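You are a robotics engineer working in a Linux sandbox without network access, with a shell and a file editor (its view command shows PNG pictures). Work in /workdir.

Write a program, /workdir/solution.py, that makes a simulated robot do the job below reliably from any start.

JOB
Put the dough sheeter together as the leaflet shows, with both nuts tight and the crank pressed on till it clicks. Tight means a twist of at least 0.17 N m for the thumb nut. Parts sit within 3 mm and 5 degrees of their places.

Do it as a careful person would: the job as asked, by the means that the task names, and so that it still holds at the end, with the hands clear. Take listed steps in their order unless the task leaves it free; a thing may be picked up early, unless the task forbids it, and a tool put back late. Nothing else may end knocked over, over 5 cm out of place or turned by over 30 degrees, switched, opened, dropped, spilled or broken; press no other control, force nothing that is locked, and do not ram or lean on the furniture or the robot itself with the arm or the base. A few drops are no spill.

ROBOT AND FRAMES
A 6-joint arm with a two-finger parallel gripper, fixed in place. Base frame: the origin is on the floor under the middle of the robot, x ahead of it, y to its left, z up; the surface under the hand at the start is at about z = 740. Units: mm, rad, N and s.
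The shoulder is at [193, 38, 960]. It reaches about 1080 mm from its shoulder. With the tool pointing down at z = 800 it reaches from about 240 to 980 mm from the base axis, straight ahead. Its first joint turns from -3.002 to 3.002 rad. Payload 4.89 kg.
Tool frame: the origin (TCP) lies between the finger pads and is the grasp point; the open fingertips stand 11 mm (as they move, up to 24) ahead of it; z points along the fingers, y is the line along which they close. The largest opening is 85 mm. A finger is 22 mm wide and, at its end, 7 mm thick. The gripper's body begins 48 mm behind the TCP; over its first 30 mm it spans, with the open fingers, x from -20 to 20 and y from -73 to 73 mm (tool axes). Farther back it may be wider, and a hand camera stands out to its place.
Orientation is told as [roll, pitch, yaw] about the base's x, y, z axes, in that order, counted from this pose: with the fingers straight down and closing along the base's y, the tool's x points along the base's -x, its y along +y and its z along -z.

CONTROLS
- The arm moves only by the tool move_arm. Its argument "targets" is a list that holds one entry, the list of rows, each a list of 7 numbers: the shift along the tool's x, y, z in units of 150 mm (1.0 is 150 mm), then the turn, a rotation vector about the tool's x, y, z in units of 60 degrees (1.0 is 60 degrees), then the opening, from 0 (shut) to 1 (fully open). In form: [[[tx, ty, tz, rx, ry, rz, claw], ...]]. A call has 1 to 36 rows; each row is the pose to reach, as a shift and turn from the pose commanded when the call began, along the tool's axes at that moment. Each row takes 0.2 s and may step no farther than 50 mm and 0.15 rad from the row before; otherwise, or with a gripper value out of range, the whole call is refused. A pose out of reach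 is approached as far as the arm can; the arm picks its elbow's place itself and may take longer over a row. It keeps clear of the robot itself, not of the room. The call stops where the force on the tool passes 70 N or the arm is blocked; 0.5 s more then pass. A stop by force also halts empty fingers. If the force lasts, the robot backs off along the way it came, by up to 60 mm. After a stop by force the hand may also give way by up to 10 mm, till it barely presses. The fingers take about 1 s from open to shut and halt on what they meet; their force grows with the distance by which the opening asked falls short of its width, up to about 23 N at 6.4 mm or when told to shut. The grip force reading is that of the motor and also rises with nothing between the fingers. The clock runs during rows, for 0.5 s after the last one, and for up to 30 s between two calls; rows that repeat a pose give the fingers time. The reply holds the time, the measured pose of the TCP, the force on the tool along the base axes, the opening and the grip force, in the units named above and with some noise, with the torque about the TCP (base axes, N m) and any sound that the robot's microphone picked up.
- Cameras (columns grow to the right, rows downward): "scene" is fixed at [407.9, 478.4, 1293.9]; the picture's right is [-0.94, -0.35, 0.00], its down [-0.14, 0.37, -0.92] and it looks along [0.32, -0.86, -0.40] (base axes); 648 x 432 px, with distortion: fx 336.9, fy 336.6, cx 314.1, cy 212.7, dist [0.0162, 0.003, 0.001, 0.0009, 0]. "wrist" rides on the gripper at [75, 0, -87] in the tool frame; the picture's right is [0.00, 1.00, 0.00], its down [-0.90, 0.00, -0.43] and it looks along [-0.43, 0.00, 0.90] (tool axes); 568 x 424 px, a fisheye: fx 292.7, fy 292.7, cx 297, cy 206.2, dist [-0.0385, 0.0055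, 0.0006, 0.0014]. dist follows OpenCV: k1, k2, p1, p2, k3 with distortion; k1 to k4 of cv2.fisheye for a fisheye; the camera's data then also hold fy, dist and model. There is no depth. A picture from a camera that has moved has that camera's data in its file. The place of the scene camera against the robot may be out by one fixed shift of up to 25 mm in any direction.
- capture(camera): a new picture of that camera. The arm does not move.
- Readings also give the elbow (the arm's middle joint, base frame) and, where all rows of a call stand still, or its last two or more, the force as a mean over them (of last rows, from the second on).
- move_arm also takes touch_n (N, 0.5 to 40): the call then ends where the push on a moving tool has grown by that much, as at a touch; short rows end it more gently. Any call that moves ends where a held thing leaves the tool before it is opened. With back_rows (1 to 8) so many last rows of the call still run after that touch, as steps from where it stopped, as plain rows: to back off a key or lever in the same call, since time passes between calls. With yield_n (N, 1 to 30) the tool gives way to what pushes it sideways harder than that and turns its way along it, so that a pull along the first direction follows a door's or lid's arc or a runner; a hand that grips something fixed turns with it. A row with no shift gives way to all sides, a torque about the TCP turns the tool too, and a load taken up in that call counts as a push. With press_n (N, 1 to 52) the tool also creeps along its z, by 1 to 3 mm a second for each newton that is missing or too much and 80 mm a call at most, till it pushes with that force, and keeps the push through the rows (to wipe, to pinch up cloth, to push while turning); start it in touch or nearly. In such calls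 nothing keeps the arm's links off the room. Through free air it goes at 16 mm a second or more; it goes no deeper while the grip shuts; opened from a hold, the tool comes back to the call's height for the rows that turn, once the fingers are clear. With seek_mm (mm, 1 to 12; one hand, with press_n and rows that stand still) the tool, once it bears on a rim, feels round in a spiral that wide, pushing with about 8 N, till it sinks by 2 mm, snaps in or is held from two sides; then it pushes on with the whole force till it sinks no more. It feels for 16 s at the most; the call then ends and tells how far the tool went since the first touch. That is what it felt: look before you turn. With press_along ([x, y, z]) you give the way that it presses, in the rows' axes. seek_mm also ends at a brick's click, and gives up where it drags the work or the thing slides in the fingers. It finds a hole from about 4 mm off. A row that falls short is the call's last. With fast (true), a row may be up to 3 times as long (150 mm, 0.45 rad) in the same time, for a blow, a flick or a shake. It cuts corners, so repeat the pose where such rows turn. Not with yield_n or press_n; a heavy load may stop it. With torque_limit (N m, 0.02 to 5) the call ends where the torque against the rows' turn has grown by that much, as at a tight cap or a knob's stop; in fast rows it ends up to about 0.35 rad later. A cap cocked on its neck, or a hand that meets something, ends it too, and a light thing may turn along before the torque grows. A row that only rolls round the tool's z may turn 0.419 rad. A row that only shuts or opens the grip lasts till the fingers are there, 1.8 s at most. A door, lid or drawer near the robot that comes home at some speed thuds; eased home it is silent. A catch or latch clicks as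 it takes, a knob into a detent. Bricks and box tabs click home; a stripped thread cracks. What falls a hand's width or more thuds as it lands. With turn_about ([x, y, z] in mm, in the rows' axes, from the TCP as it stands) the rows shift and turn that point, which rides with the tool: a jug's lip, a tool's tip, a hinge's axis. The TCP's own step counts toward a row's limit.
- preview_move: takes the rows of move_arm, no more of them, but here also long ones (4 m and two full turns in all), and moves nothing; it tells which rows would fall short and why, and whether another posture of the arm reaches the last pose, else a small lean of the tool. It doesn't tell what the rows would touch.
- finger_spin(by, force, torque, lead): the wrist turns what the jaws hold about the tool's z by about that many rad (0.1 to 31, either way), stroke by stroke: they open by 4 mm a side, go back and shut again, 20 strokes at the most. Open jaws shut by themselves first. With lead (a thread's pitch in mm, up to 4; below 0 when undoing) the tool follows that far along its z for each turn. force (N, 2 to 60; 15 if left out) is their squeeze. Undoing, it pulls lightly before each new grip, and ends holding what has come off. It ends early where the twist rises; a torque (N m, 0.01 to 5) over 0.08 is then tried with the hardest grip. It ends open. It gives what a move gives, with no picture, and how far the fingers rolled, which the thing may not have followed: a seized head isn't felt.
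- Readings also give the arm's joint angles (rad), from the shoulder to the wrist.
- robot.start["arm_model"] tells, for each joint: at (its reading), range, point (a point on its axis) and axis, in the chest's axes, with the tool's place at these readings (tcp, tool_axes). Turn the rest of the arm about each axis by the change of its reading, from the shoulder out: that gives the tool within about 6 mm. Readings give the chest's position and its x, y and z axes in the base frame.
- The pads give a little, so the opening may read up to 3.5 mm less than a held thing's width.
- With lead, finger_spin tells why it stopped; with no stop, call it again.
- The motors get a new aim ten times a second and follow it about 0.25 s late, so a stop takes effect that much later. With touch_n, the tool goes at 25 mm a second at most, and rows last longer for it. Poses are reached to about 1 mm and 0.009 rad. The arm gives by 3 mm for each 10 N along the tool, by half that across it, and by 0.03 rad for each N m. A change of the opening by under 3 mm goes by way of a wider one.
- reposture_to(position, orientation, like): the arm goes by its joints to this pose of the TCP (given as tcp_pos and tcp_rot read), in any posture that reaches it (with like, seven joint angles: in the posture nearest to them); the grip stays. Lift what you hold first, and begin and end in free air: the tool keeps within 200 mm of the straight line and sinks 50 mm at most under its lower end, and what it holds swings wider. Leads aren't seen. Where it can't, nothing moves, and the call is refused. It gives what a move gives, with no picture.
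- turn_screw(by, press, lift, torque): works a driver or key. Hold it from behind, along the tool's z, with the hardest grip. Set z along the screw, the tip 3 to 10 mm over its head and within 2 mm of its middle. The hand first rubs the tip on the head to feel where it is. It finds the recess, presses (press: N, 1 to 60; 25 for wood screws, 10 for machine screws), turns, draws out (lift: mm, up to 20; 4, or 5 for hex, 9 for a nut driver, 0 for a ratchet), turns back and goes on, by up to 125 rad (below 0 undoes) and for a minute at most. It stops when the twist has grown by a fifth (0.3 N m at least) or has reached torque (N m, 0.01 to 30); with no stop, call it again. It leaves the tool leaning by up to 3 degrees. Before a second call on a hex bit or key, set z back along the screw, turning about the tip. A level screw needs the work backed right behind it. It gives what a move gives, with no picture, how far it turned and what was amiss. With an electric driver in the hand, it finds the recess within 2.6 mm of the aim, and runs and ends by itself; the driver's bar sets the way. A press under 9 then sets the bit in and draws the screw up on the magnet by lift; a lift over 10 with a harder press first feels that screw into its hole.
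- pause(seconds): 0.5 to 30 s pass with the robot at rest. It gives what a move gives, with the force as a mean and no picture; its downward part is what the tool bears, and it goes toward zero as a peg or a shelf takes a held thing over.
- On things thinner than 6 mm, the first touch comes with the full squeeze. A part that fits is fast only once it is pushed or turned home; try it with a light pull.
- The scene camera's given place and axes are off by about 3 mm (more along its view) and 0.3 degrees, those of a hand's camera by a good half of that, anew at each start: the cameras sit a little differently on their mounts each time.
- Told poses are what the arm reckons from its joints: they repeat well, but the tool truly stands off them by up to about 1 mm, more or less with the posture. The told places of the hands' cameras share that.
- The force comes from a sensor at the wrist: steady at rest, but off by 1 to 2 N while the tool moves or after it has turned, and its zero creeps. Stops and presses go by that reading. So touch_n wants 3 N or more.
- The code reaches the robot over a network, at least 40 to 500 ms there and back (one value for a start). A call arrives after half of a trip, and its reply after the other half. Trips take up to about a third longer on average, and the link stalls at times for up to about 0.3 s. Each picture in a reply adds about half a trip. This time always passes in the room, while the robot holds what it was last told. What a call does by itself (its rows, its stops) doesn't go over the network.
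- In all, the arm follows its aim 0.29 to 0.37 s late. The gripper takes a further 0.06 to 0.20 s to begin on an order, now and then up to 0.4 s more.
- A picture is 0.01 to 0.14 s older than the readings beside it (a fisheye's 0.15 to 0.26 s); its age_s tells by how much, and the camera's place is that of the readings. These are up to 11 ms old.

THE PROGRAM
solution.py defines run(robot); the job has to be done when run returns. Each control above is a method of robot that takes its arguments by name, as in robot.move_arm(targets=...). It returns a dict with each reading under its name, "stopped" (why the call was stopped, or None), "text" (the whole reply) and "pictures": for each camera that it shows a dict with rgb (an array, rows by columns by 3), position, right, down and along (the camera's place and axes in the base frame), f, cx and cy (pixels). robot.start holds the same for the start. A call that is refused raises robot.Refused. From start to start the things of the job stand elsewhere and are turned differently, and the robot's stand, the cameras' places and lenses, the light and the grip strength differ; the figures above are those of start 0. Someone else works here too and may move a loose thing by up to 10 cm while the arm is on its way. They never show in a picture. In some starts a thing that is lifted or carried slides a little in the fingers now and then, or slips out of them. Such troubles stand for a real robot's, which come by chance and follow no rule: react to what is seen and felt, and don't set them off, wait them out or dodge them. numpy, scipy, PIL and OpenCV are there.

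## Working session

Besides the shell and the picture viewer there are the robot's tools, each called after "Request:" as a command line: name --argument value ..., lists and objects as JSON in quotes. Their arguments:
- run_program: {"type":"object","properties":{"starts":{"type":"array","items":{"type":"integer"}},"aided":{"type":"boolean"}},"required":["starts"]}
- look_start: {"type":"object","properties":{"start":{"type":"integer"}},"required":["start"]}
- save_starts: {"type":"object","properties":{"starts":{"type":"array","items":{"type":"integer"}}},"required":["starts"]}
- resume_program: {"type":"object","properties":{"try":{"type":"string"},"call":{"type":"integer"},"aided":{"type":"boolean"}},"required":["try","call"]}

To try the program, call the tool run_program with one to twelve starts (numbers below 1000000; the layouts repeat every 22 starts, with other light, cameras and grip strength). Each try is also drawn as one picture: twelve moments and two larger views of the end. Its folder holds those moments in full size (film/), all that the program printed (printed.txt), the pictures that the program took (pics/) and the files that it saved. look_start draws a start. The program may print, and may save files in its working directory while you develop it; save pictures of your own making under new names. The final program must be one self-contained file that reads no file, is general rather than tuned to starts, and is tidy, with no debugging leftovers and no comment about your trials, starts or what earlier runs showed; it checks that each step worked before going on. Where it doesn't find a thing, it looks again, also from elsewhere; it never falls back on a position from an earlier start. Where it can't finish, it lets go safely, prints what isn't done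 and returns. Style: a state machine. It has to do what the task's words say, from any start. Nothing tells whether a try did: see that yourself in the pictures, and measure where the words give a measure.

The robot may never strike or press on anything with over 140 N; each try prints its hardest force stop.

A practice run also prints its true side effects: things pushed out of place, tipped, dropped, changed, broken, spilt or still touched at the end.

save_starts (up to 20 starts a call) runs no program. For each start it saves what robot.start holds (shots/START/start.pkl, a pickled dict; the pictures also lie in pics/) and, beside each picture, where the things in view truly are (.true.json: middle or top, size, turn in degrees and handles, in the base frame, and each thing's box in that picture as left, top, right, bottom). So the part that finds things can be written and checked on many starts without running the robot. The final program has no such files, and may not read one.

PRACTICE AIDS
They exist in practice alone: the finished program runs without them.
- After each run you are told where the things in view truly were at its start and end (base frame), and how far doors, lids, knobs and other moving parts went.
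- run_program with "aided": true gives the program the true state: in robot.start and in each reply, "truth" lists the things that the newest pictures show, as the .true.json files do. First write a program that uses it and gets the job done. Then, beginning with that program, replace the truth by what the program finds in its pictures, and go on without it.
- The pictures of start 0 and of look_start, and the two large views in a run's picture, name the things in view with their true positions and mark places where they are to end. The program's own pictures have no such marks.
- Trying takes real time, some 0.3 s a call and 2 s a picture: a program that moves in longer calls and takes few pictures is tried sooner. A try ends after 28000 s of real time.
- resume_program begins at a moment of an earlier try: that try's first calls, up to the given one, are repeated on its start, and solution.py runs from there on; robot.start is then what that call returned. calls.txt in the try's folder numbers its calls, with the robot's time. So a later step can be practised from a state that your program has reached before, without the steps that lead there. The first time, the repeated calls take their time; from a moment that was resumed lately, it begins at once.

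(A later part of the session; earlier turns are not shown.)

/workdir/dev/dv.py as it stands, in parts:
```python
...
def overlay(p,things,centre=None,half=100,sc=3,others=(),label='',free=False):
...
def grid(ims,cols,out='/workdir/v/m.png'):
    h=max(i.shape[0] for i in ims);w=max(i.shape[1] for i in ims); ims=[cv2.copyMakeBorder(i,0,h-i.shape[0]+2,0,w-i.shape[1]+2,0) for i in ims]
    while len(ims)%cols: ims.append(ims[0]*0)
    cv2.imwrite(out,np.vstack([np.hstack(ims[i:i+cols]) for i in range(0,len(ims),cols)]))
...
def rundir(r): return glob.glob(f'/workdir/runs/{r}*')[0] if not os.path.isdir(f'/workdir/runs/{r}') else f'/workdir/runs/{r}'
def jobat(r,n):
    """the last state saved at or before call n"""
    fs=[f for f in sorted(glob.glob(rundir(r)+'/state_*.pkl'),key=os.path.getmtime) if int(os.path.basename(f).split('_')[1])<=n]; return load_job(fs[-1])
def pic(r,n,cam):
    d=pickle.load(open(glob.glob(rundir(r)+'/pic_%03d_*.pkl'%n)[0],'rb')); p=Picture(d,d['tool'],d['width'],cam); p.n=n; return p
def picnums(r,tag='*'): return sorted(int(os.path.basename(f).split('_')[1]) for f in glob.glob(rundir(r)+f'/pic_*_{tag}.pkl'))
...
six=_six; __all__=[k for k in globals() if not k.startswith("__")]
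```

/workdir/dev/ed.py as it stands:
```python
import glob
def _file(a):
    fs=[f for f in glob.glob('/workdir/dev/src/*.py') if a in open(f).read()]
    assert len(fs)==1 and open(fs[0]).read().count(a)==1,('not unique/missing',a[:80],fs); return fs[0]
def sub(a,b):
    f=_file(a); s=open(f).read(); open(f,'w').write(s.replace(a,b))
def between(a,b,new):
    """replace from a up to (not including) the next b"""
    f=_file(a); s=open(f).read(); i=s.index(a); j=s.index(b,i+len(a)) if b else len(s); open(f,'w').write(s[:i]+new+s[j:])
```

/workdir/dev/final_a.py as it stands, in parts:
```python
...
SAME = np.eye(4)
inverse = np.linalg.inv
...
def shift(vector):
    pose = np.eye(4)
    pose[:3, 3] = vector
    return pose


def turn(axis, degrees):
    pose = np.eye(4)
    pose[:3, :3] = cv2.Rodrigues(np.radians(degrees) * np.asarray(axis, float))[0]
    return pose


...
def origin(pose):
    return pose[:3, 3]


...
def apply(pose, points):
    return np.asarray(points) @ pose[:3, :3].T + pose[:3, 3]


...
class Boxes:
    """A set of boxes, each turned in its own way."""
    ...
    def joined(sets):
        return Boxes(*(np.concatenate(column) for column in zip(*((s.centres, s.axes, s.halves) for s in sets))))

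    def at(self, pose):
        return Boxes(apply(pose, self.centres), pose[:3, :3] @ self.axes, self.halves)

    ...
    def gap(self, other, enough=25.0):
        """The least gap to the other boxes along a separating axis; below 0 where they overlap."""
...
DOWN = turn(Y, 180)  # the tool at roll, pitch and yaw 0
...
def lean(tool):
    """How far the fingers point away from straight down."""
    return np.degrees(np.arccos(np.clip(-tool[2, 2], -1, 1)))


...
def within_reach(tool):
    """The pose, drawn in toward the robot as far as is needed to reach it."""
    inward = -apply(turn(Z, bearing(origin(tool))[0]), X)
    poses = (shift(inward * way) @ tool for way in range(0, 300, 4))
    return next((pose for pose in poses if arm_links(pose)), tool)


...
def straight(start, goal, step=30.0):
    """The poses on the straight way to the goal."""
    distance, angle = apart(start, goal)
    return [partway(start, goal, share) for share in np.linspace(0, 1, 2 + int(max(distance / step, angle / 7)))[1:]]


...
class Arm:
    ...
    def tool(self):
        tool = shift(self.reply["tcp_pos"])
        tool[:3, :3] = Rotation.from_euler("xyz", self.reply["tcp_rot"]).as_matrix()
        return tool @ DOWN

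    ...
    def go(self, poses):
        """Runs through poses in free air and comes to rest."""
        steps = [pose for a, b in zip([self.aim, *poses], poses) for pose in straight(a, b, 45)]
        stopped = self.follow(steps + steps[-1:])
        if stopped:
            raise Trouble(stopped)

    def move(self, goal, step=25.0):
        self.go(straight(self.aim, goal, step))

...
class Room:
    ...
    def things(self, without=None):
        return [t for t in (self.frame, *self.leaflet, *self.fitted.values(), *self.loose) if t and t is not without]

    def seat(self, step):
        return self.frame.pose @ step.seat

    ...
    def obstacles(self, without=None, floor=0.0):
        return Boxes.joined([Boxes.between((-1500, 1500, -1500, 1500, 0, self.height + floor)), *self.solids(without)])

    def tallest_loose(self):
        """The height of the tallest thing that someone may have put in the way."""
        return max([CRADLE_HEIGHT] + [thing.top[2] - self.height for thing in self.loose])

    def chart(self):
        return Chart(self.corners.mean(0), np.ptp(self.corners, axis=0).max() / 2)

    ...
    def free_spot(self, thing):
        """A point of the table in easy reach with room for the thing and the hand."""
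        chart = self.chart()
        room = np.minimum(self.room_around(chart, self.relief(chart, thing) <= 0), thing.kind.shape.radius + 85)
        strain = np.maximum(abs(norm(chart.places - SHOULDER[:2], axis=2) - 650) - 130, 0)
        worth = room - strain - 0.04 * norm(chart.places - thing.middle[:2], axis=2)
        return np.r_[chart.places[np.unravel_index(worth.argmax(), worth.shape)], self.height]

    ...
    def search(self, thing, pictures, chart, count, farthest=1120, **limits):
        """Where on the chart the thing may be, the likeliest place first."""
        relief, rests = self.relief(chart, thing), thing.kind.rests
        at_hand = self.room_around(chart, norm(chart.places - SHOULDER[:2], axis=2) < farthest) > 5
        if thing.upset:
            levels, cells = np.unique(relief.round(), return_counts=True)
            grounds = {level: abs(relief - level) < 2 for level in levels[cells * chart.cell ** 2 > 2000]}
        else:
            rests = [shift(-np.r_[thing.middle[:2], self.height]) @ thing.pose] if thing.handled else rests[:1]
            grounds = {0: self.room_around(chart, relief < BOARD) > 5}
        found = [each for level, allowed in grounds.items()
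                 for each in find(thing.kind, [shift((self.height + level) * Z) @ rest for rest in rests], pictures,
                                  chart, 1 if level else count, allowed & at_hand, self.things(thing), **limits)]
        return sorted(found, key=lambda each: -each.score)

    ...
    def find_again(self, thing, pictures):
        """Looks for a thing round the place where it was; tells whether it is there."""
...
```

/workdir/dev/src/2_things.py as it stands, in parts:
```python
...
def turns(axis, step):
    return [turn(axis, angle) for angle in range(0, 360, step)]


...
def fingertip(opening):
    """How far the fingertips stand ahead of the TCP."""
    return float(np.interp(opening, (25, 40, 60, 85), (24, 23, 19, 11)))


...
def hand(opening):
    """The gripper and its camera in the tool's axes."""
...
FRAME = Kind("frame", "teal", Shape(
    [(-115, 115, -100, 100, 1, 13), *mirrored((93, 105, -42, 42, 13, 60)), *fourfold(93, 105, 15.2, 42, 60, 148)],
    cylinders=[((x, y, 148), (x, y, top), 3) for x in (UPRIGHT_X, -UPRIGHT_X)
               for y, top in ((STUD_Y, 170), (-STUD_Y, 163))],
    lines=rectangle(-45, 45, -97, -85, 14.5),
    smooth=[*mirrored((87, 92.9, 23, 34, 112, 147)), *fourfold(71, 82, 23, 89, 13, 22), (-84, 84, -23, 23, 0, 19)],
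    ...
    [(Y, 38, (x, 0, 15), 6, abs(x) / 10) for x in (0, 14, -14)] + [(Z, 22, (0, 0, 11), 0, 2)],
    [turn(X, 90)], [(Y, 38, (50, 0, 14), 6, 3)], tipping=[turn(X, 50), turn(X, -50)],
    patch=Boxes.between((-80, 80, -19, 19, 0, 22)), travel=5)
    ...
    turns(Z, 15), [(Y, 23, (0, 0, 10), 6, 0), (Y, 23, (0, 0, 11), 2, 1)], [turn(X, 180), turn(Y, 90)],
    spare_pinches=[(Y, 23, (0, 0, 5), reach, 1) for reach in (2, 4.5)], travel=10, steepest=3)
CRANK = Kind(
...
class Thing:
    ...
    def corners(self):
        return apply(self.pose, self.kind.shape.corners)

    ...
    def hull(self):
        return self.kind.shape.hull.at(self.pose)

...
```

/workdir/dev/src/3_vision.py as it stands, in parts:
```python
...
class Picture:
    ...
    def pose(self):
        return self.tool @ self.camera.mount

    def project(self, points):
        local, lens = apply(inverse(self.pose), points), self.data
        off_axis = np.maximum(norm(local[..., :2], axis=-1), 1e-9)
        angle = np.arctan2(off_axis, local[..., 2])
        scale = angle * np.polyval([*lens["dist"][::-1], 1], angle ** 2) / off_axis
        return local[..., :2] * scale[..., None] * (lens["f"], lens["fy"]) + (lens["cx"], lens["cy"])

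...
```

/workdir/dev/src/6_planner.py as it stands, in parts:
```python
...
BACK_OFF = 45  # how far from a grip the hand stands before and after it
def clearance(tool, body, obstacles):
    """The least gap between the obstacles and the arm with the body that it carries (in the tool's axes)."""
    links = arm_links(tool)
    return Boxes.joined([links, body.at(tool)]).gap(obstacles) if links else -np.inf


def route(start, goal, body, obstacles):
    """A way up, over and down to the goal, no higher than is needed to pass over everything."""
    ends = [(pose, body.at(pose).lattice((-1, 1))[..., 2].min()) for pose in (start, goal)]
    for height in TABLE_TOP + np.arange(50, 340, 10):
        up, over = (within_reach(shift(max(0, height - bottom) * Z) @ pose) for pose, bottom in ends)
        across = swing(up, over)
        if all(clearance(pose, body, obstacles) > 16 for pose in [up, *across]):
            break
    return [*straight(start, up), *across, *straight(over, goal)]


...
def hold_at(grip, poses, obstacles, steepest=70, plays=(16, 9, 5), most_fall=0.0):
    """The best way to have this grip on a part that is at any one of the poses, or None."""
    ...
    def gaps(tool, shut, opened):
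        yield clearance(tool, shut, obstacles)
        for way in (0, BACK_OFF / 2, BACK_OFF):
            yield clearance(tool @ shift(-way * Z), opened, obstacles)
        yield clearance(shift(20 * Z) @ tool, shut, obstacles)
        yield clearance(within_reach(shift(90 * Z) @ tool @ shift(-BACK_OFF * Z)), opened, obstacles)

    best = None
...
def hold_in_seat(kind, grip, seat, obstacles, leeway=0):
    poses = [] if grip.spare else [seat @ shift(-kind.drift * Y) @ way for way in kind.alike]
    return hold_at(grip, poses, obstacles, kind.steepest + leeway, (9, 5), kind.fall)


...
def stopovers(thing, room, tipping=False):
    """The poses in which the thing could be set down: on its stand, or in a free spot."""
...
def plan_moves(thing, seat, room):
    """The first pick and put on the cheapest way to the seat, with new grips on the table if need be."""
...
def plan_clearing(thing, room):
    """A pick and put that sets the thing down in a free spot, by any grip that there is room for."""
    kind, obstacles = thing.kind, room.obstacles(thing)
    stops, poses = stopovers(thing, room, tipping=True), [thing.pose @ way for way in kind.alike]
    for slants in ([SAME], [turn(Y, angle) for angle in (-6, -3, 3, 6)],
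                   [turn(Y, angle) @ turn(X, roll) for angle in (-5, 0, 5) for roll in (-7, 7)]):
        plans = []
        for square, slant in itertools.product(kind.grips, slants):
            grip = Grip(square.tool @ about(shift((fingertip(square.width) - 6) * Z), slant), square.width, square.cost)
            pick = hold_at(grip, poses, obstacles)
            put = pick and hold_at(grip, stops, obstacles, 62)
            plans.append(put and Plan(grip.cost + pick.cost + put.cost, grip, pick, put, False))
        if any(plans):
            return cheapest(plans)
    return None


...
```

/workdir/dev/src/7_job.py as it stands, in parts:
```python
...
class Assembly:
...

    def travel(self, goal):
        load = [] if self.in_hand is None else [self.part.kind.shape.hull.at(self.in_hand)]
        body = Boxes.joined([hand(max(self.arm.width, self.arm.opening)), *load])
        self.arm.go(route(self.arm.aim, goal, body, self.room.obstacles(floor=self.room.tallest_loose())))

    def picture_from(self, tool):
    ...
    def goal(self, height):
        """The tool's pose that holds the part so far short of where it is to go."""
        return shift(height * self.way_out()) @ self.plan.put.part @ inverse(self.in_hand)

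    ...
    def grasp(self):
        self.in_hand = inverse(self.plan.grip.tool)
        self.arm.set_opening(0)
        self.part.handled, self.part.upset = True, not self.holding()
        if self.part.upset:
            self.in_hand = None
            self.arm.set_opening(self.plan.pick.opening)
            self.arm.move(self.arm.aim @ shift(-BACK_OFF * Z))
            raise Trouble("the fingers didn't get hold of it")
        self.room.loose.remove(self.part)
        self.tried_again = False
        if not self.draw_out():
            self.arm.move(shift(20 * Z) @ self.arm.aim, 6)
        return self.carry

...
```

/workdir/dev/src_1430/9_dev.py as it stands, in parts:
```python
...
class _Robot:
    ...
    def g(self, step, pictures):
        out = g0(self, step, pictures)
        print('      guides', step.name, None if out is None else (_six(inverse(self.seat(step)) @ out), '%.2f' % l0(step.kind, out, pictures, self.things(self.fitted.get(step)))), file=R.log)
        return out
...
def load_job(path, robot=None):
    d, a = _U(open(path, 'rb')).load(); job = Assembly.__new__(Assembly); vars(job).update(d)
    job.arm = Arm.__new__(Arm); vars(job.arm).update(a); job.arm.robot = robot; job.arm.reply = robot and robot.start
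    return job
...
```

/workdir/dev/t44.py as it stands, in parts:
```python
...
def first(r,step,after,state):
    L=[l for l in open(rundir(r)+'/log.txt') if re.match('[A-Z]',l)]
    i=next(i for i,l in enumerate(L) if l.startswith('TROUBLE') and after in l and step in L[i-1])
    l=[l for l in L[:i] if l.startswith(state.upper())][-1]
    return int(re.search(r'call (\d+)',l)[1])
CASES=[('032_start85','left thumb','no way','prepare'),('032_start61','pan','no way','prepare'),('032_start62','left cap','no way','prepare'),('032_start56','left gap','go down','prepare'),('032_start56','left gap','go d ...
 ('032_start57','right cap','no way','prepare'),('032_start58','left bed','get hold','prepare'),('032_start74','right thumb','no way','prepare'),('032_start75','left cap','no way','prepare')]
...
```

View /workdir/v/m.png

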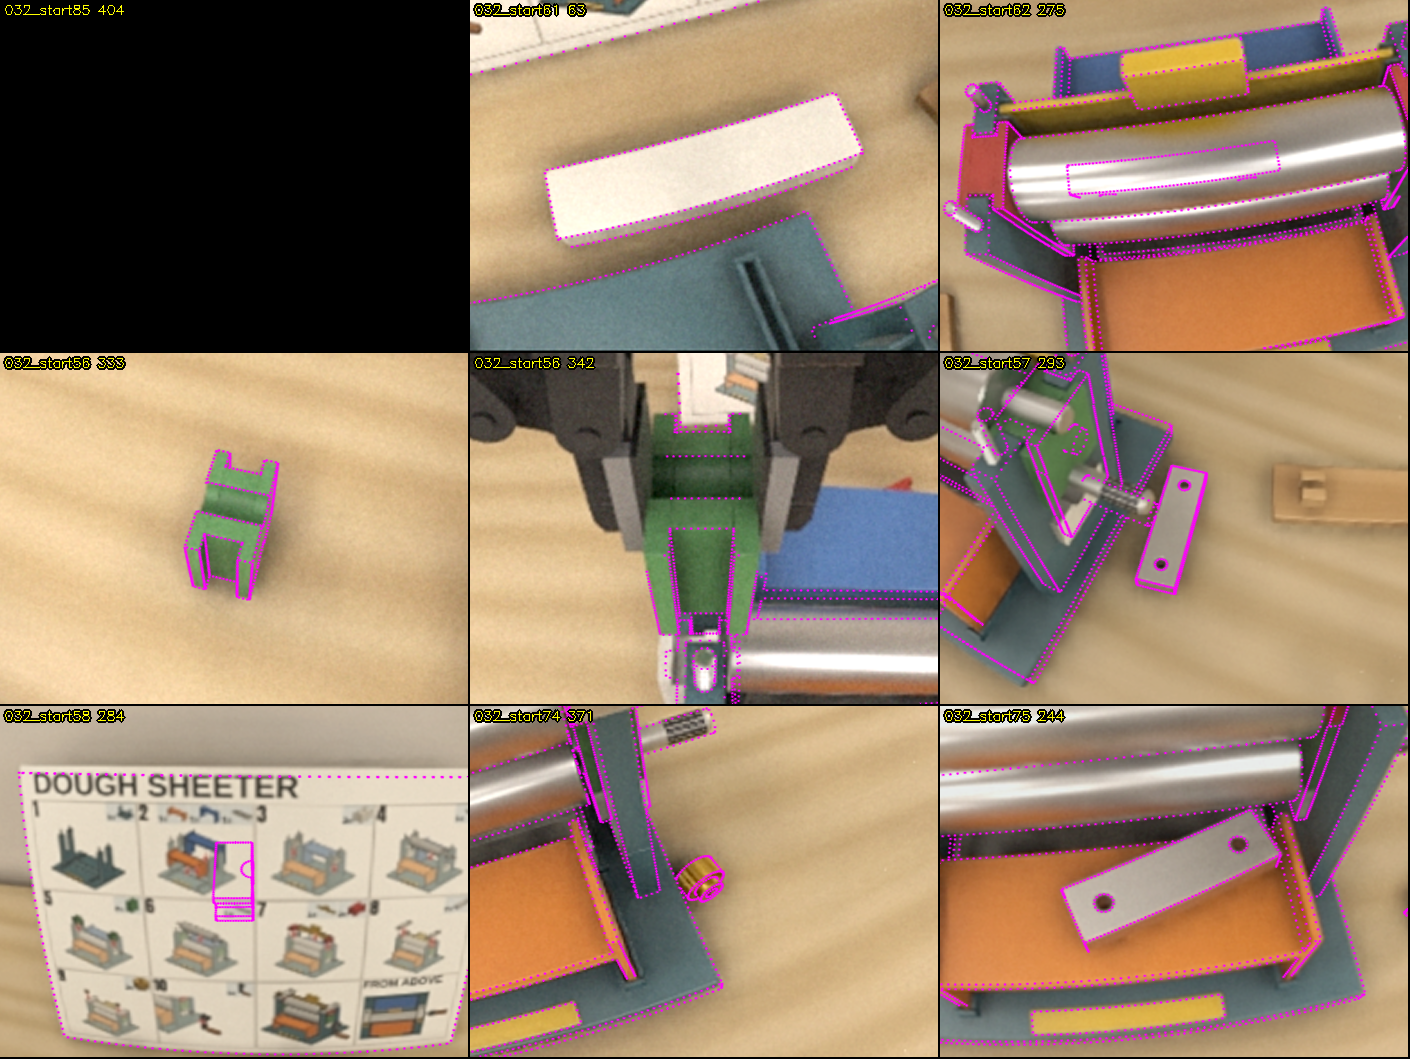

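```bash
cd /workdir/dev; grep -v -E "likeness (rated|still)" ../runs/032_start57/log.txt | sed -n '/DROP row 8/,/DROP row 14/p' | sed -n '/^PREPARE/,$p' | cut -c1-125 | grep -v -E "^(RECOVER|CHOOSE)|look_at_hand"; echo; grep -v -E "likeness|fit " ../runs/032_start56/log.txt | sed -n '/^INSERT .left gap/,/go down/p' | head -8 | cut -c1-220; echo;  grep -E "^[A-Z]" ../runs/032_start85/log.txt | sed -n '/DROP row 10/,/no way/p' | awk '{printf "%s ",$1}'
```

```text
PREPARE [left cap bar] call 245 cpu 74
MAKE_ROOM [left cap bar] call 245 cpu 74
REACH [left cap bar] call 245 cpu 78
    #246 t613 move_a26  p[183.   24.1  68.2] F[-0.1 -0.8 -0.8] M[ 0.15  0.02 -0.01] w40.0 g0  
      likeness best_fit cap bar 0.78
      likeness best_fit cap bar 0.78
      likeness best_fit cap bar 0.78
      likeness best_fit cap bar 0.78
      fit reach (-0.05  0.22  0.00 | 0.00  0.00  0.01) 
      likeness reach cap bar 0.78
    #248 t616 move_a12 {'touch_n': 6} p[169.8   6.2  29.4] F[ 0.2 -0.2 -0.2] M[-0.    0.06 -0.03] w40.0 g0  
GRASP [left cap bar] call 248 cpu 78
    #249 t618 move_a3  p[169.8   6.2  29.4] F[0.4 0.1 0.2] M[-0.01  0.09 -0.04] w24.4 g33  
    #250 t620 move_a5  p[169.9   6.5  49.6] F[-0.1 -0.3 -0.4] M[ 0.06 -0.04 -0.02] w24.4 g33  
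CARRY [left cap bar] call 250 cpu 78
    #251 t624 move_a15  p[216.3 -82.2  47.6] F[ 0.  -0.4 -0.2] M[0.13 0.01 0.  ] w24.4 g32  
SET_DOWN [left cap bar] call 251 cpu 78
    #252 t627 move_a16 {'touch_n': 3} p[216.6 -82.1  29.5] F[-0.1  0.4  0.4] M[-0.01 -0.03  0.02] w24.4 g32 row 14: touch 
RELEASE [left cap bar] call 252 cpu 78
    #253 t629 move_a3  p[216.6 -82.1  29.5] F[-0.1  0.3  0. ] M[-0.06 -0.01  0.01] w40.4 g0  
    #254 t631 move_a6  p[221.3 -59.9  67.9] F[ 0.2 -0.1  0. ] M[ 0.01  0.04 -0.03] w40.4 g0  
LOCATE [left cap bar] call 254 cpu 78
    #255 t634 move_a12  p[ 221.3 -107.8  213.6] F[-0.4  0.7 -0.1] M[-0.16 -0.06 -0.01] w85.2 g0  
      likeness best_fit cap bar 0.78
      likeness best_fit cap bar 0.78
      likeness best_fit cap bar 0.78
      likeness best_fit cap bar 0.78
      likeness best_fit cap bar 0.78
      likeness best_fit cap bar 0.78
      likeness best_fit cap bar 0.78
      likeness best_fit cap bar 0.78
      likeness best_fit cap bar 0.78
      likeness best_fit cap bar 0.78
      likeness best_fit cap bar 0.78
PREPARE [left cap bar] call 256 cpu 78
REACH [left cap bar] call 256 cpu 79
    #257 t638 move_a10  p[ 214.  -128.8   71. ] F[-0.3 -0.1  0.8] M[-0.04 -0.04  0.03] w40.0 g0  
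      likeness best_fit cap bar 0.68
      likeness best_fit cap bar 0.69
      likeness best_fit cap bar 0.68
      likeness best_fit cap bar 0.68
      fit reach ( 0.26 -0.24  0.00 | 0.00  0.00  0.18) 
      likeness reach cap bar 0.69
    #259 t642 move_a12 {'touch_n': 6} p[ 214.1 -128.2   26.4] F[ 0.   0.  -0.1] M[-0.01 -0.    0.01] w40.0 g0  
GRASP [left cap bar] call 259 cpu 79
    #260 t644 move_a3  p[ 214.2 -128.4   25.6] F[-0.3  0.7 -0.4] M[-0.09 -0.04 -0.  ] w24.1 g33  
    #261 t645 move_a5  p[ 214.  -128.3   46.2] F[-0.1  0.6 -1.2] M[-0.1  -0.03  0.01] w24.1 g32  
CARRY [left cap bar] call 261 cpu 79
    #262 t650 move_a20  p[-99.9  -0.8 214. ] F[ 0.1  0.5 -1. ] M[-0.07  0.01 -0.  ] w24.1 g33  heard: thud
ALIGN [left cap bar] call 262 cpu 79
      fit align frame ( 0.32 -0.20 -0.00 | 0.00  0.00 -0.00)
INSERT [left cap bar] call 263 cpu 79
    #264 t652 move_a2  p[-99.1  -1.  201.9] F[-0.6  0.1 -0.7] M[-0.03 -0.07  0.01] w24.1 g33  
    #265 t654 move_a15 {'touch_n': 5} p[-99.3  -0.7 188.2] F[ 0.5 -0.1  0.1] M[0.04 0.06 0.  ] w24.1 g33 row 10: touch 
    #266 t659 move_a3 {'press_n': 9, 'press_along': [0.0, 0.0, 1.0], 'seek_mm': 3} p[-97.8  -0.5 173.3] F[ 0.3 -0.3  0.3] M[ 
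RELEASE [left cap bar] call 266 cpu 79
    #267 t660 move_a3  p[-97.8  -0.5 173.3] F[ 0.2  0.2 -0.3] M[-0.01  0.03 -0.02] w32.8 g0  
    #268 t662 move_a6  p[-98.1  -0.5 218.2] F[-0.1 -0.1 -0.5] M[ 0.04 -0.02 -0.03] w33.1 g0  
VERIFY [left cap bar] call 268 cpu 79
      guides left cap bar ('( 0.92 -0.26 -0.69 | 0.14  0.18 -0.28)', '0.63')
    #270 t667 move_a17  p[-50.8 -10.7 326.9] F[ 0.5 -1.5 -0.4] M[0.28 0.16 0.06] w33.1 g0  
      guides left cap bar ('( 0.99 -0.65  0.01 |-0.22  0.02 -0.62)', '0.74')
LOCATE [right cap bar] call 271 cpu 80
    #272 t674 move_a22  p[450.1 -43.4 214. ] F[ 0.4  0.6 -0.1] M[-0.1   0.04 -0.03] w85.2 g0  
      likeness best_fit cap bar 0.76
      likeness best_fit cap bar 0.77
      likeness best_fit cap bar 0.76
      likeness best_fit cap bar 0.77
      likeness best_fit cap bar 0.77
      likeness best_fit cap bar 0.77
      likeness best_fit cap bar 0.77
      likeness best_fit cap bar 0.77
      likeness best_fit cap bar 0.77
      likeness best_fit cap bar 0.77
      likeness best_fit cap bar 0.77
PREPARE [right cap bar] call 273 cpu 80
REACH [right cap bar] call 273 cpu 81
    #274 t679 move_a12  p[437.5 -61.8  71.1] F[ 0.1 -0.6 -0.3] M[ 0.09  0.02 -0.01] w39.6 g0  
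      likeness best_fit cap bar 0.70
      likeness best_fit cap bar 0.70
      likeness best_fit cap bar 0.70
      likeness best_fit cap bar 0.70
      fit reach ( 0.36 -0.45  0.00 | 0.00  0.00  0.20) 
      likeness reach cap bar 0.70
    #276 t682 move_a12 {'touch_n': 6} p[436.6 -60.7  25.5] F[0.2 0.4 0. ] M[-0.05  0.04  0.02] w39.6 g0  
GRASP [right cap bar] call 276 cpu 81
    #277 t684 move_a3  p[436.6 -60.7  25.6] F[0.1 0.5 0. ] M[-0.09  0.01  0.02] w24.1 g32  
    #278 t685 move_a5  p[436.8 -60.7  46.4] F[ 0.4  0.3 -1. ] M[-0.03  0.07 -0.01] w24.1 g33  
CARRY [right cap bar] call 278 cpu 81
    #279 t690 move_a17  p[ 98.9  -0.1 213.5] F[-0.   0.3 -0.2] M[-0.06 -0.   -0.01] w34.1 g0  
    #280 t692 move_a3  p[ 98.9   0.  213.6] F[ 0.3  0.4 -0.3] M[-0.06  0.04 -0.01] w0.0 g26  
TROUBLE DROP row 14

INSERT [left gap block] call 342 cpu 289
    #343 t1006 move_a2  p[-99.7  -0.2 203.3] F[ 0.2  0.1 -0.1] M[-0.03  0.03  0.01] w23.9 g44  
    #344 t1011 move_a26 {'touch_n': 5} p[-99.5  -0.4 150.4] F[ 0.5 -0.2  0.8] M[0.06 0.04 0.  ] w23.9 g45 row 20: touch 
    #345 t1028 move_a3 {'press_n': 9, 'press_along': [-0.0, 0.0, 1.0], 'seek_mm': 3} p[-99.1   0.7 150.2] F[ 0.3 -0.   0.6] M[-0.01  0.02 -0.01] w23.9 g45 row 3: it sank and bears again, or is held from two sides the too
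TROUBLE it didn't go down to its seat
INSERT [left gap block] call 347 cpu 289
    #348 t1033 move_a2  p[-99.5  -0.7 202.9] F[ 0.3  0.1 -0.5] M[-0.04  0.04  0.  ] w23.9 g45  
    #349 t1038 move_a26 {'touch_n': 5} p[-99.2  -0.3 150.5] F[-0.4  0.1  1.2] M[ 0.01 -0.05 -0.03] w23.9 g44 row 20: touch 

TROUBLE RECOVER VERIFY TROUBLE RECOVER CHOOSE LOCATE EXAMINE PREPARE MAKE_ROOM REACH GRASP CARRY SET_DOWN RELEASE CHOOSE LOCATE PREPARE MAKE_ROOM TROUBLE 
```

```bash
cd /workdir/dev; export OMP_NUM_THREADS=1 OPENBLAS_NUM_THREADS=1; cat > t45.py <<'E'
from dv import *
r='032_start57'; ims=[]
for n in (247,256,258,271):
    j=jobat(r,n); p=pic(r,n,j.arm.camera); ims.append(overlay(p,j.room.things(),centre=(284,212),half=284,sc=.85,label=f'{r} {n}'))
j=load_job(rundir(r)+'/state_261_carry.pkl'); F=inverse(j.room.frame.pose); print(six(F@j.arm.aim@DOWN))
body=Boxes.joined([hand(24),j.part.kind.shape.hull.at(j.in_hand)]); obs=j.room.obstacles(floor=j.room.tallest_loose())
for p in route(j.arm.aim,j.goal(40),body,obs): print(six(F@p@DOWN),round(clearance(p,body,j.room.obstacles())))
r='032_start56'
for n in (picnums(r,'verify')[-5:-4]+[k for k in picnums(r,'locate') if k>345][:1]):
    j=jobat(r,n); p=pic(r,n,j.arm.camera); ims.append(overlay(p,j.room.things(),centre=p.project(apply(j.room.frame.pose,(-90,0,82))),half=90,sc=2.68,label=f'{r} {n}'))
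grid(ims,3)
E
python t45.py
```

```text
(213.95 -128.26 46.01 |-0.08 -0.18 89.75)
(213.94 -128.28 74.40 |-0.08 -0.18 89.75) 25
(213.93 -128.29 102.79 |-0.08 -0.18 89.75) 25
(213.92 -128.30 131.18 |-0.08 -0.18 89.75) 25
(213.91 -128.31 159.56 |-0.08 -0.18 89.75) 25
(213.89 -128.32 187.95 |-0.08 -0.18 89.75) 25
(213.88 -128.33 216.34 |-0.08 -0.18 89.75) 25
(205.35 -121.89 216.34 |-0.07 -0.17 89.76) 25
(187.83 -109.37 216.34 |-0.07 -0.16 89.78) 25
(160.46 -91.57 216.33 |-0.06 -0.14 89.80) 25
(131.81 -74.99 216.32 |-0.05 -0.13 89.83) 20
(101.95 -59.73 216.31 |-0.05 -0.11 89.85) 20
(70.94 -45.87 216.30 |-0.04 -0.09 89.88) 23
(38.83 -33.47 216.29 |-0.03 -0.07 89.90) 23
( 5.71 -22.62 216.28 |-0.02 -0.05 89.93) 22
(-28.36 -13.38 216.26 |-0.02 -0.04 89.95) 22
(-63.29 -5.82 216.25 |-0.01 -0.02 89.98) 21
(-87.02 -1.74 216.24 |-0.00 -0.01 89.99) 20
(-99.00 -0.00 216.23 | 0.00 -0.00 90.00) 20
(-99.00 -0.00 214.00 | 0.00 -0.00 90.00) 18
```

View /workdir/v/m.png

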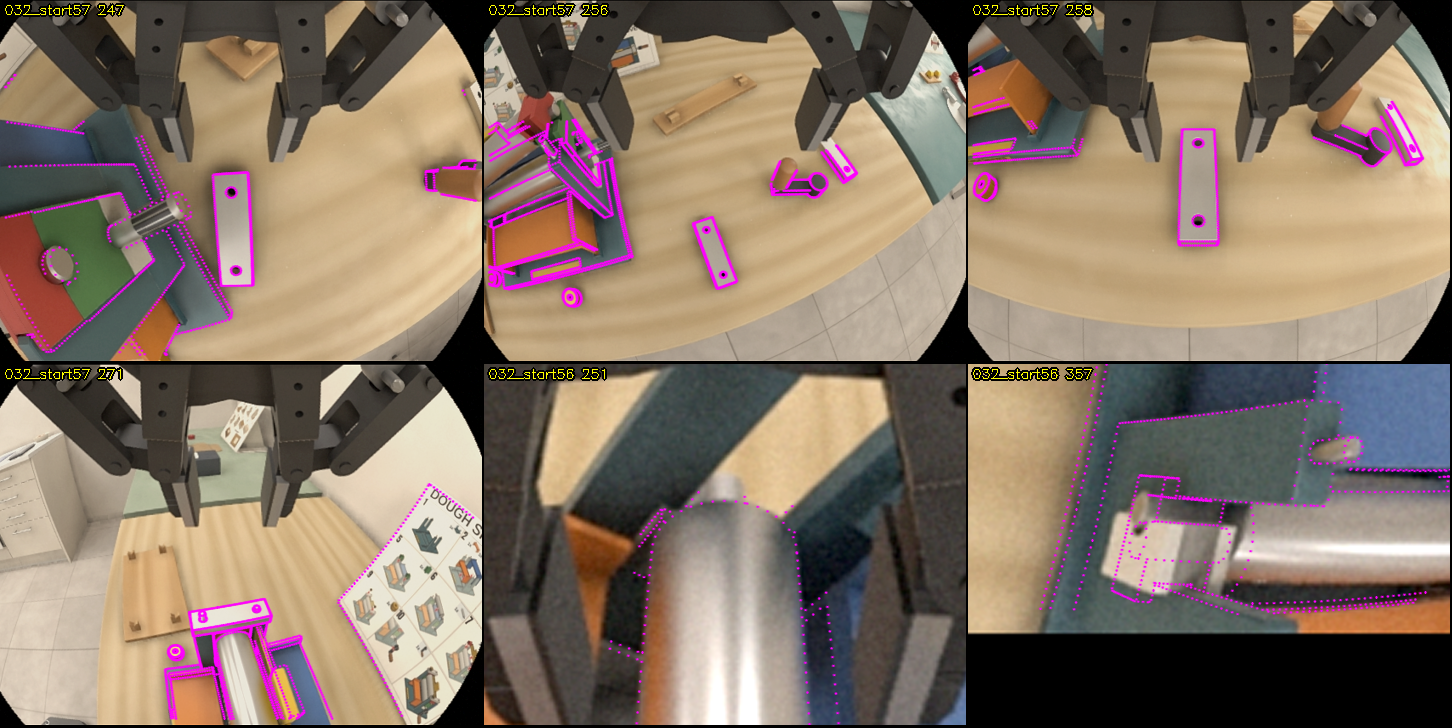

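```bash
cd /workdir/dev; export OMP_NUM_THREADS=1 OPENBLAS_NUM_THREADS=1; cp -r src src_1720; cat > e1.py <<'E'
from ed import *
sub('''    [turn(X, 90)], [(Y, 38, (50, 0, 14), 6, 3)], tipping=[turn(X, 50), turn(X, -50)],''','''    [turn(X, 90), turn(X, 180)], [(Y, 38, (50, 0, 14), 6, 3), (Y, 38, (56, 0, 10), 0, 4)],
    tipping=[turn(X, 50), turn(X, -50), turn(Y, -60)],''')
sub('''    spare_pinches=[(Y, 23, (0, 0, 5), reach, 1) for reach in (2, 4.5)], travel=10, steepest=3)''','''    [*((Y, 23, (0, 0, 5), reach, 1) for reach in (2, 4.5)), (Z, 16, (0, 0, 8), 2, 3)], travel=10, steepest=3)''')
sub('''            grounds = {level: abs(relief - level) < 2 for level in levels[cells * chart.cell ** 2 > 2000]}
''','''            levels = levels[(cells * chart.cell ** 2 > 2000) & (levels < FRAME.shape.corners[:, 2].max())]
            grounds = {level: abs(relief - level) < 2 for level in levels}
''')
sub('''        yield clearance(within_reach(shift(90 * Z) @ tool @ shift(-BACK_OFF * Z)), opened, obstacles)
''','''        for height in (45, 90):
            yield clearance(within_reach(shift(height * Z) @ tool @ shift(-BACK_OFF * Z)), opened, obstacles)
''')
sub('''def route(start, goal, body, obstacles):''','''def in_the_open(tool, body, obstacles):
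    """The pose if the way up from it is free, else one to its side from which it is."""
    def least_gap(aside):
        way = straight(tool, aside, 8) + straight(aside, shift(160 * Z) @ aside, 8)
        return min(body.at(pose).gap(obstacles, 8) for pose in way)

    sides = (shift(apply(heading, distance * X)) @ tool for distance in (20, 40, 70) for heading in turns(Z, 45))
    return tool if least_gap(tool) > 0.5 else max(filter(arm_links, sides), key=least_gap, default=tool)


def route(start, goal, body, obstacles):''')
sub('''            put = pick and hold_at(grip, stops, obstacles, 62)
''','''            put = pick and (hold_at(grip, upright, obstacles, 62) or hold_at(grip, stops, obstacles, 62))
''')
sub('''    for slants in ([SAME], [turn''','''    upright = [pose for pose in stops if pose[2, 2] > 0.99]
    for slants in ([SAME], [turn''')
sub('''    def travel(self, goal):
        load = [] if self.in_hand is None else [self.part.kind.shape.hull.at(self.in_hand)]
        body = Boxes.joined([hand(max(self.arm.width, self.arm.opening)), *load])
        self.arm.go(route(self.arm.aim, goal, body, self.room.obstacles(floor=self.room.tallest_loose())))
''','''    def body(self):
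        """The hand and what it holds, in the tool's axes."""
        load = [] if self.in_hand is None else [self.part.kind.shape.hull.at(self.in_hand)]
        return Boxes.joined([hand(max(self.arm.width, self.arm.opening)), *load])

    def travel(self, goal):
        self.arm.go(route(self.arm.aim, goal, self.body(), self.room.obstacles(floor=self.room.tallest_loose())))
''')
sub('''            self.arm.move(shift(20 * Z) @ self.arm.aim, 6)
''','''            lifted = shift(20 * Z) @ self.arm.aim
            self.arm.move(lifted, 6)
            aside = in_the_open(lifted, self.body(), self.room.obstacles())
            if aside is not lifted:
                self.arm.move(aside, 6)
''')
E
python e1.py; cat > t46.py <<'E'
from t44 import *
for r,step,after,state in [CASES[i] for i in (0,1,5,7,8)]:
    n=first(r,step,after,state); j=load_job(rundir(r)+'/state_%03d_%s.pkl'%(n,state)); t=j.part; room=j.room; k=t.kind
    if 'pan' in step: print(room.find_again(t,[pic(r,q,j.arm.camera) for q in [q for q in picnums(r) if q<=n][-3:]]),six(inverse(room.frame.pose)@t.pose))
    picks=[g for g in k.grips if hold_at(g,[t.pose@w for w in k.alike],room.obstacles(t))]
    p=plan_moves(t,room.seat(j.step),room) or plan_clearing(t,room)
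    print(r,len(picks),p and (round(lean(p.pick.tool)),round(lean(p.put.tool)),p.grip.width,p.put.part[2,2].round(2)),room.free_spot(t),t.middle,[(x.kind.name,round(x.hull.gap(t.hull,99))) for x in room.things(t) if x.hull.gap(t.hull,99)<20])
j=load_job(rundir('032_start57')+'/state_250_carry.pkl'); j.arm.reply={'gripper_width':24}
print(origin(inverse(j.room.frame.pose)@in_the_open(j.arm.aim,j.body(),j.room.obstacles())))
c=0;t0=time.time();fs=glob.glob('/workdir/runs/03[01]*/state_*_carry.pkl')
for f in fs:
    j=load_job(f); j.arm.reply={'gripper_width':j.plan.grip.width}
    if in_the_open(j.arm.aim,j.body(),j.room.obstacles()) is not j.arm.aim: print(f,j.step.name)
print(len(fs),time.time()-t0)
E
python t46.py; grep -A2 "VERIFY .left bed" ../runs/032_start56/log.txt | cut -c1-120
```

```text
032_start85 82 (0, 0, 23, np.float64(0.0)) [ 147.95 -753.65  739.81] [ 151.35 -753.91  751.21] []
True (74.34 137.99 22.20 | 3.98 179.95  0.12)
032_start61 12 None [  97.14 -702.04  739.72] [ 434.46 -771.63  750.72] [('frame', 17)]
032_start57 0 None [ 323.43 -576.5   739.7 ] [ 481.91 -641.45  745.7 ] [('frame', 14)]
032_start74 0 None [ 205.5  -613.    739.56] [ 301.66 -574.51  750.96] [('frame', 0)]
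032_start75 0 None [ 233.   -668.    739.38] [ 477.22 -536.96  811.38] [('take-off table', 0), ('drive roller', 2)]
[197.87  34.79  49.62]
/workdir/runs/031_start3003/state_057_carry.pkl take-off table
357 2.216505765914917
VERIFY [left bed block] call 168 cpu 149
    #169 t506 move_a19  p[-52.2 -15.1 245.4] F[-1.6 -0.4 -2. ] M[-0.01 -0.09 -0.07] w33.5 g0  
      guides left bed block ('(-0.06 -0.05  0.41 | 0.09 -0.04  0.01)', '0.74')
```

```bash
cd /workdir/dev; export OMP_NUM_THREADS=1 OPENBLAS_NUM_THREADS=1; cat > t47.py <<'E'
from t44 import *
def gs(g): return (g.width,*np.round(origin(g.tool)+fingertip(g.width)*g.tool[:3,2]).astype(int).tolist(),round(np.degrees(np.arctan2(g.tool[0,2],-g.tool[2,2]))))
for r,step,after,state in [CASES[i] for i in (0,1)]:
    n=first(r,step,after,state); j=load_job(rundir(r)+'/state_%03d_%s.pkl'%(n,state)); t=j.part; room=j.room; k=t.kind; obs=room.obstacles(t)
    picks=[g for g in k.grips if hold_at(g,[t.pose@w for w in k.alike],obs)]
    print(sorted({gs(g) for g in picks if not g.spare or 'pan' in step}))
    st=stopovers(t,room,'pan' in step)
    print(' put',sorted({gs(g) for g in k.grips if hold_at(g,[p for p in st if (abs(p[2,2]-.5)<.01 if 'pan' in step else p[2,2]>.99)],obs,62) and ('pan' not in step or g.cost==4)}))
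    print(' seat',sorted({gs(g) for g in k.grips if hold_in_seat(k,g,room.seat(j.step),obs)})[:3])
E
python t47.py
```

```text
[(23, -6, 0, 8, -75), (23, -6, 0, 10, -90), (23, -6, 0, 12, -105), (23, -2, 0, 10, -75), (23, -2, 0, 11, -90), (23, -2, 0, 12, -120), (23, -2, 0, 12, -105), (23, -1, 0, 12, -135), (23, 1, 0, 12, 135), (23, 2, 0, 10, 75), (23, 2, 0, 11, 90), (23, 2, 0, 12, 105), (23, 2, 0, 12, 120), (23, 6, 0, 8, 75), (23, 6, 0, 10, 90), (23, 6, 0, 12, 105)]
 put [(23, -2, 0, 4, -15), (23, -1, 0, 9, -30), (23, -1, 0, 9, -15), (23, -1, 0, 10, -45), (23, 0, 0, 3, 0), (23, 0, 0, 4, 0), (23, 0, 0, 9, 0), (23, 1, 0, 9, 15), (23, 1, 0, 9, 30), (23, 1, 0, 10, 45), (23, 2, 0, 4, 15)]
 seat [(23, 0, 0, 4, 0), (23, 0, 0, 9, 0)]
[(38, 56, 0, 10, -165), (38, 56, 0, 10, -150), (38, 56, 0, 10, 150), (38, 56, 0, 10, 165), (38, 56, 0, 10, 180)]
 put [(38, 56, 0, 10, -120), (38, 56, 0, 10, -105), (38, 56, 0, 10, -90), (38, 56, 0, 10, -75), (38, 56, 0, 10, -60), (38, 56, 0, 10, -45), (38, 56, 0, 10, -30), (38, 56, 0, 10, -15), (38, 56, 0, 10, 0)]
 seat [(38, -16, 0, 9, -15), (38, -14, 0, 9, 0), (38, 14, 0, 9, 0)]
```

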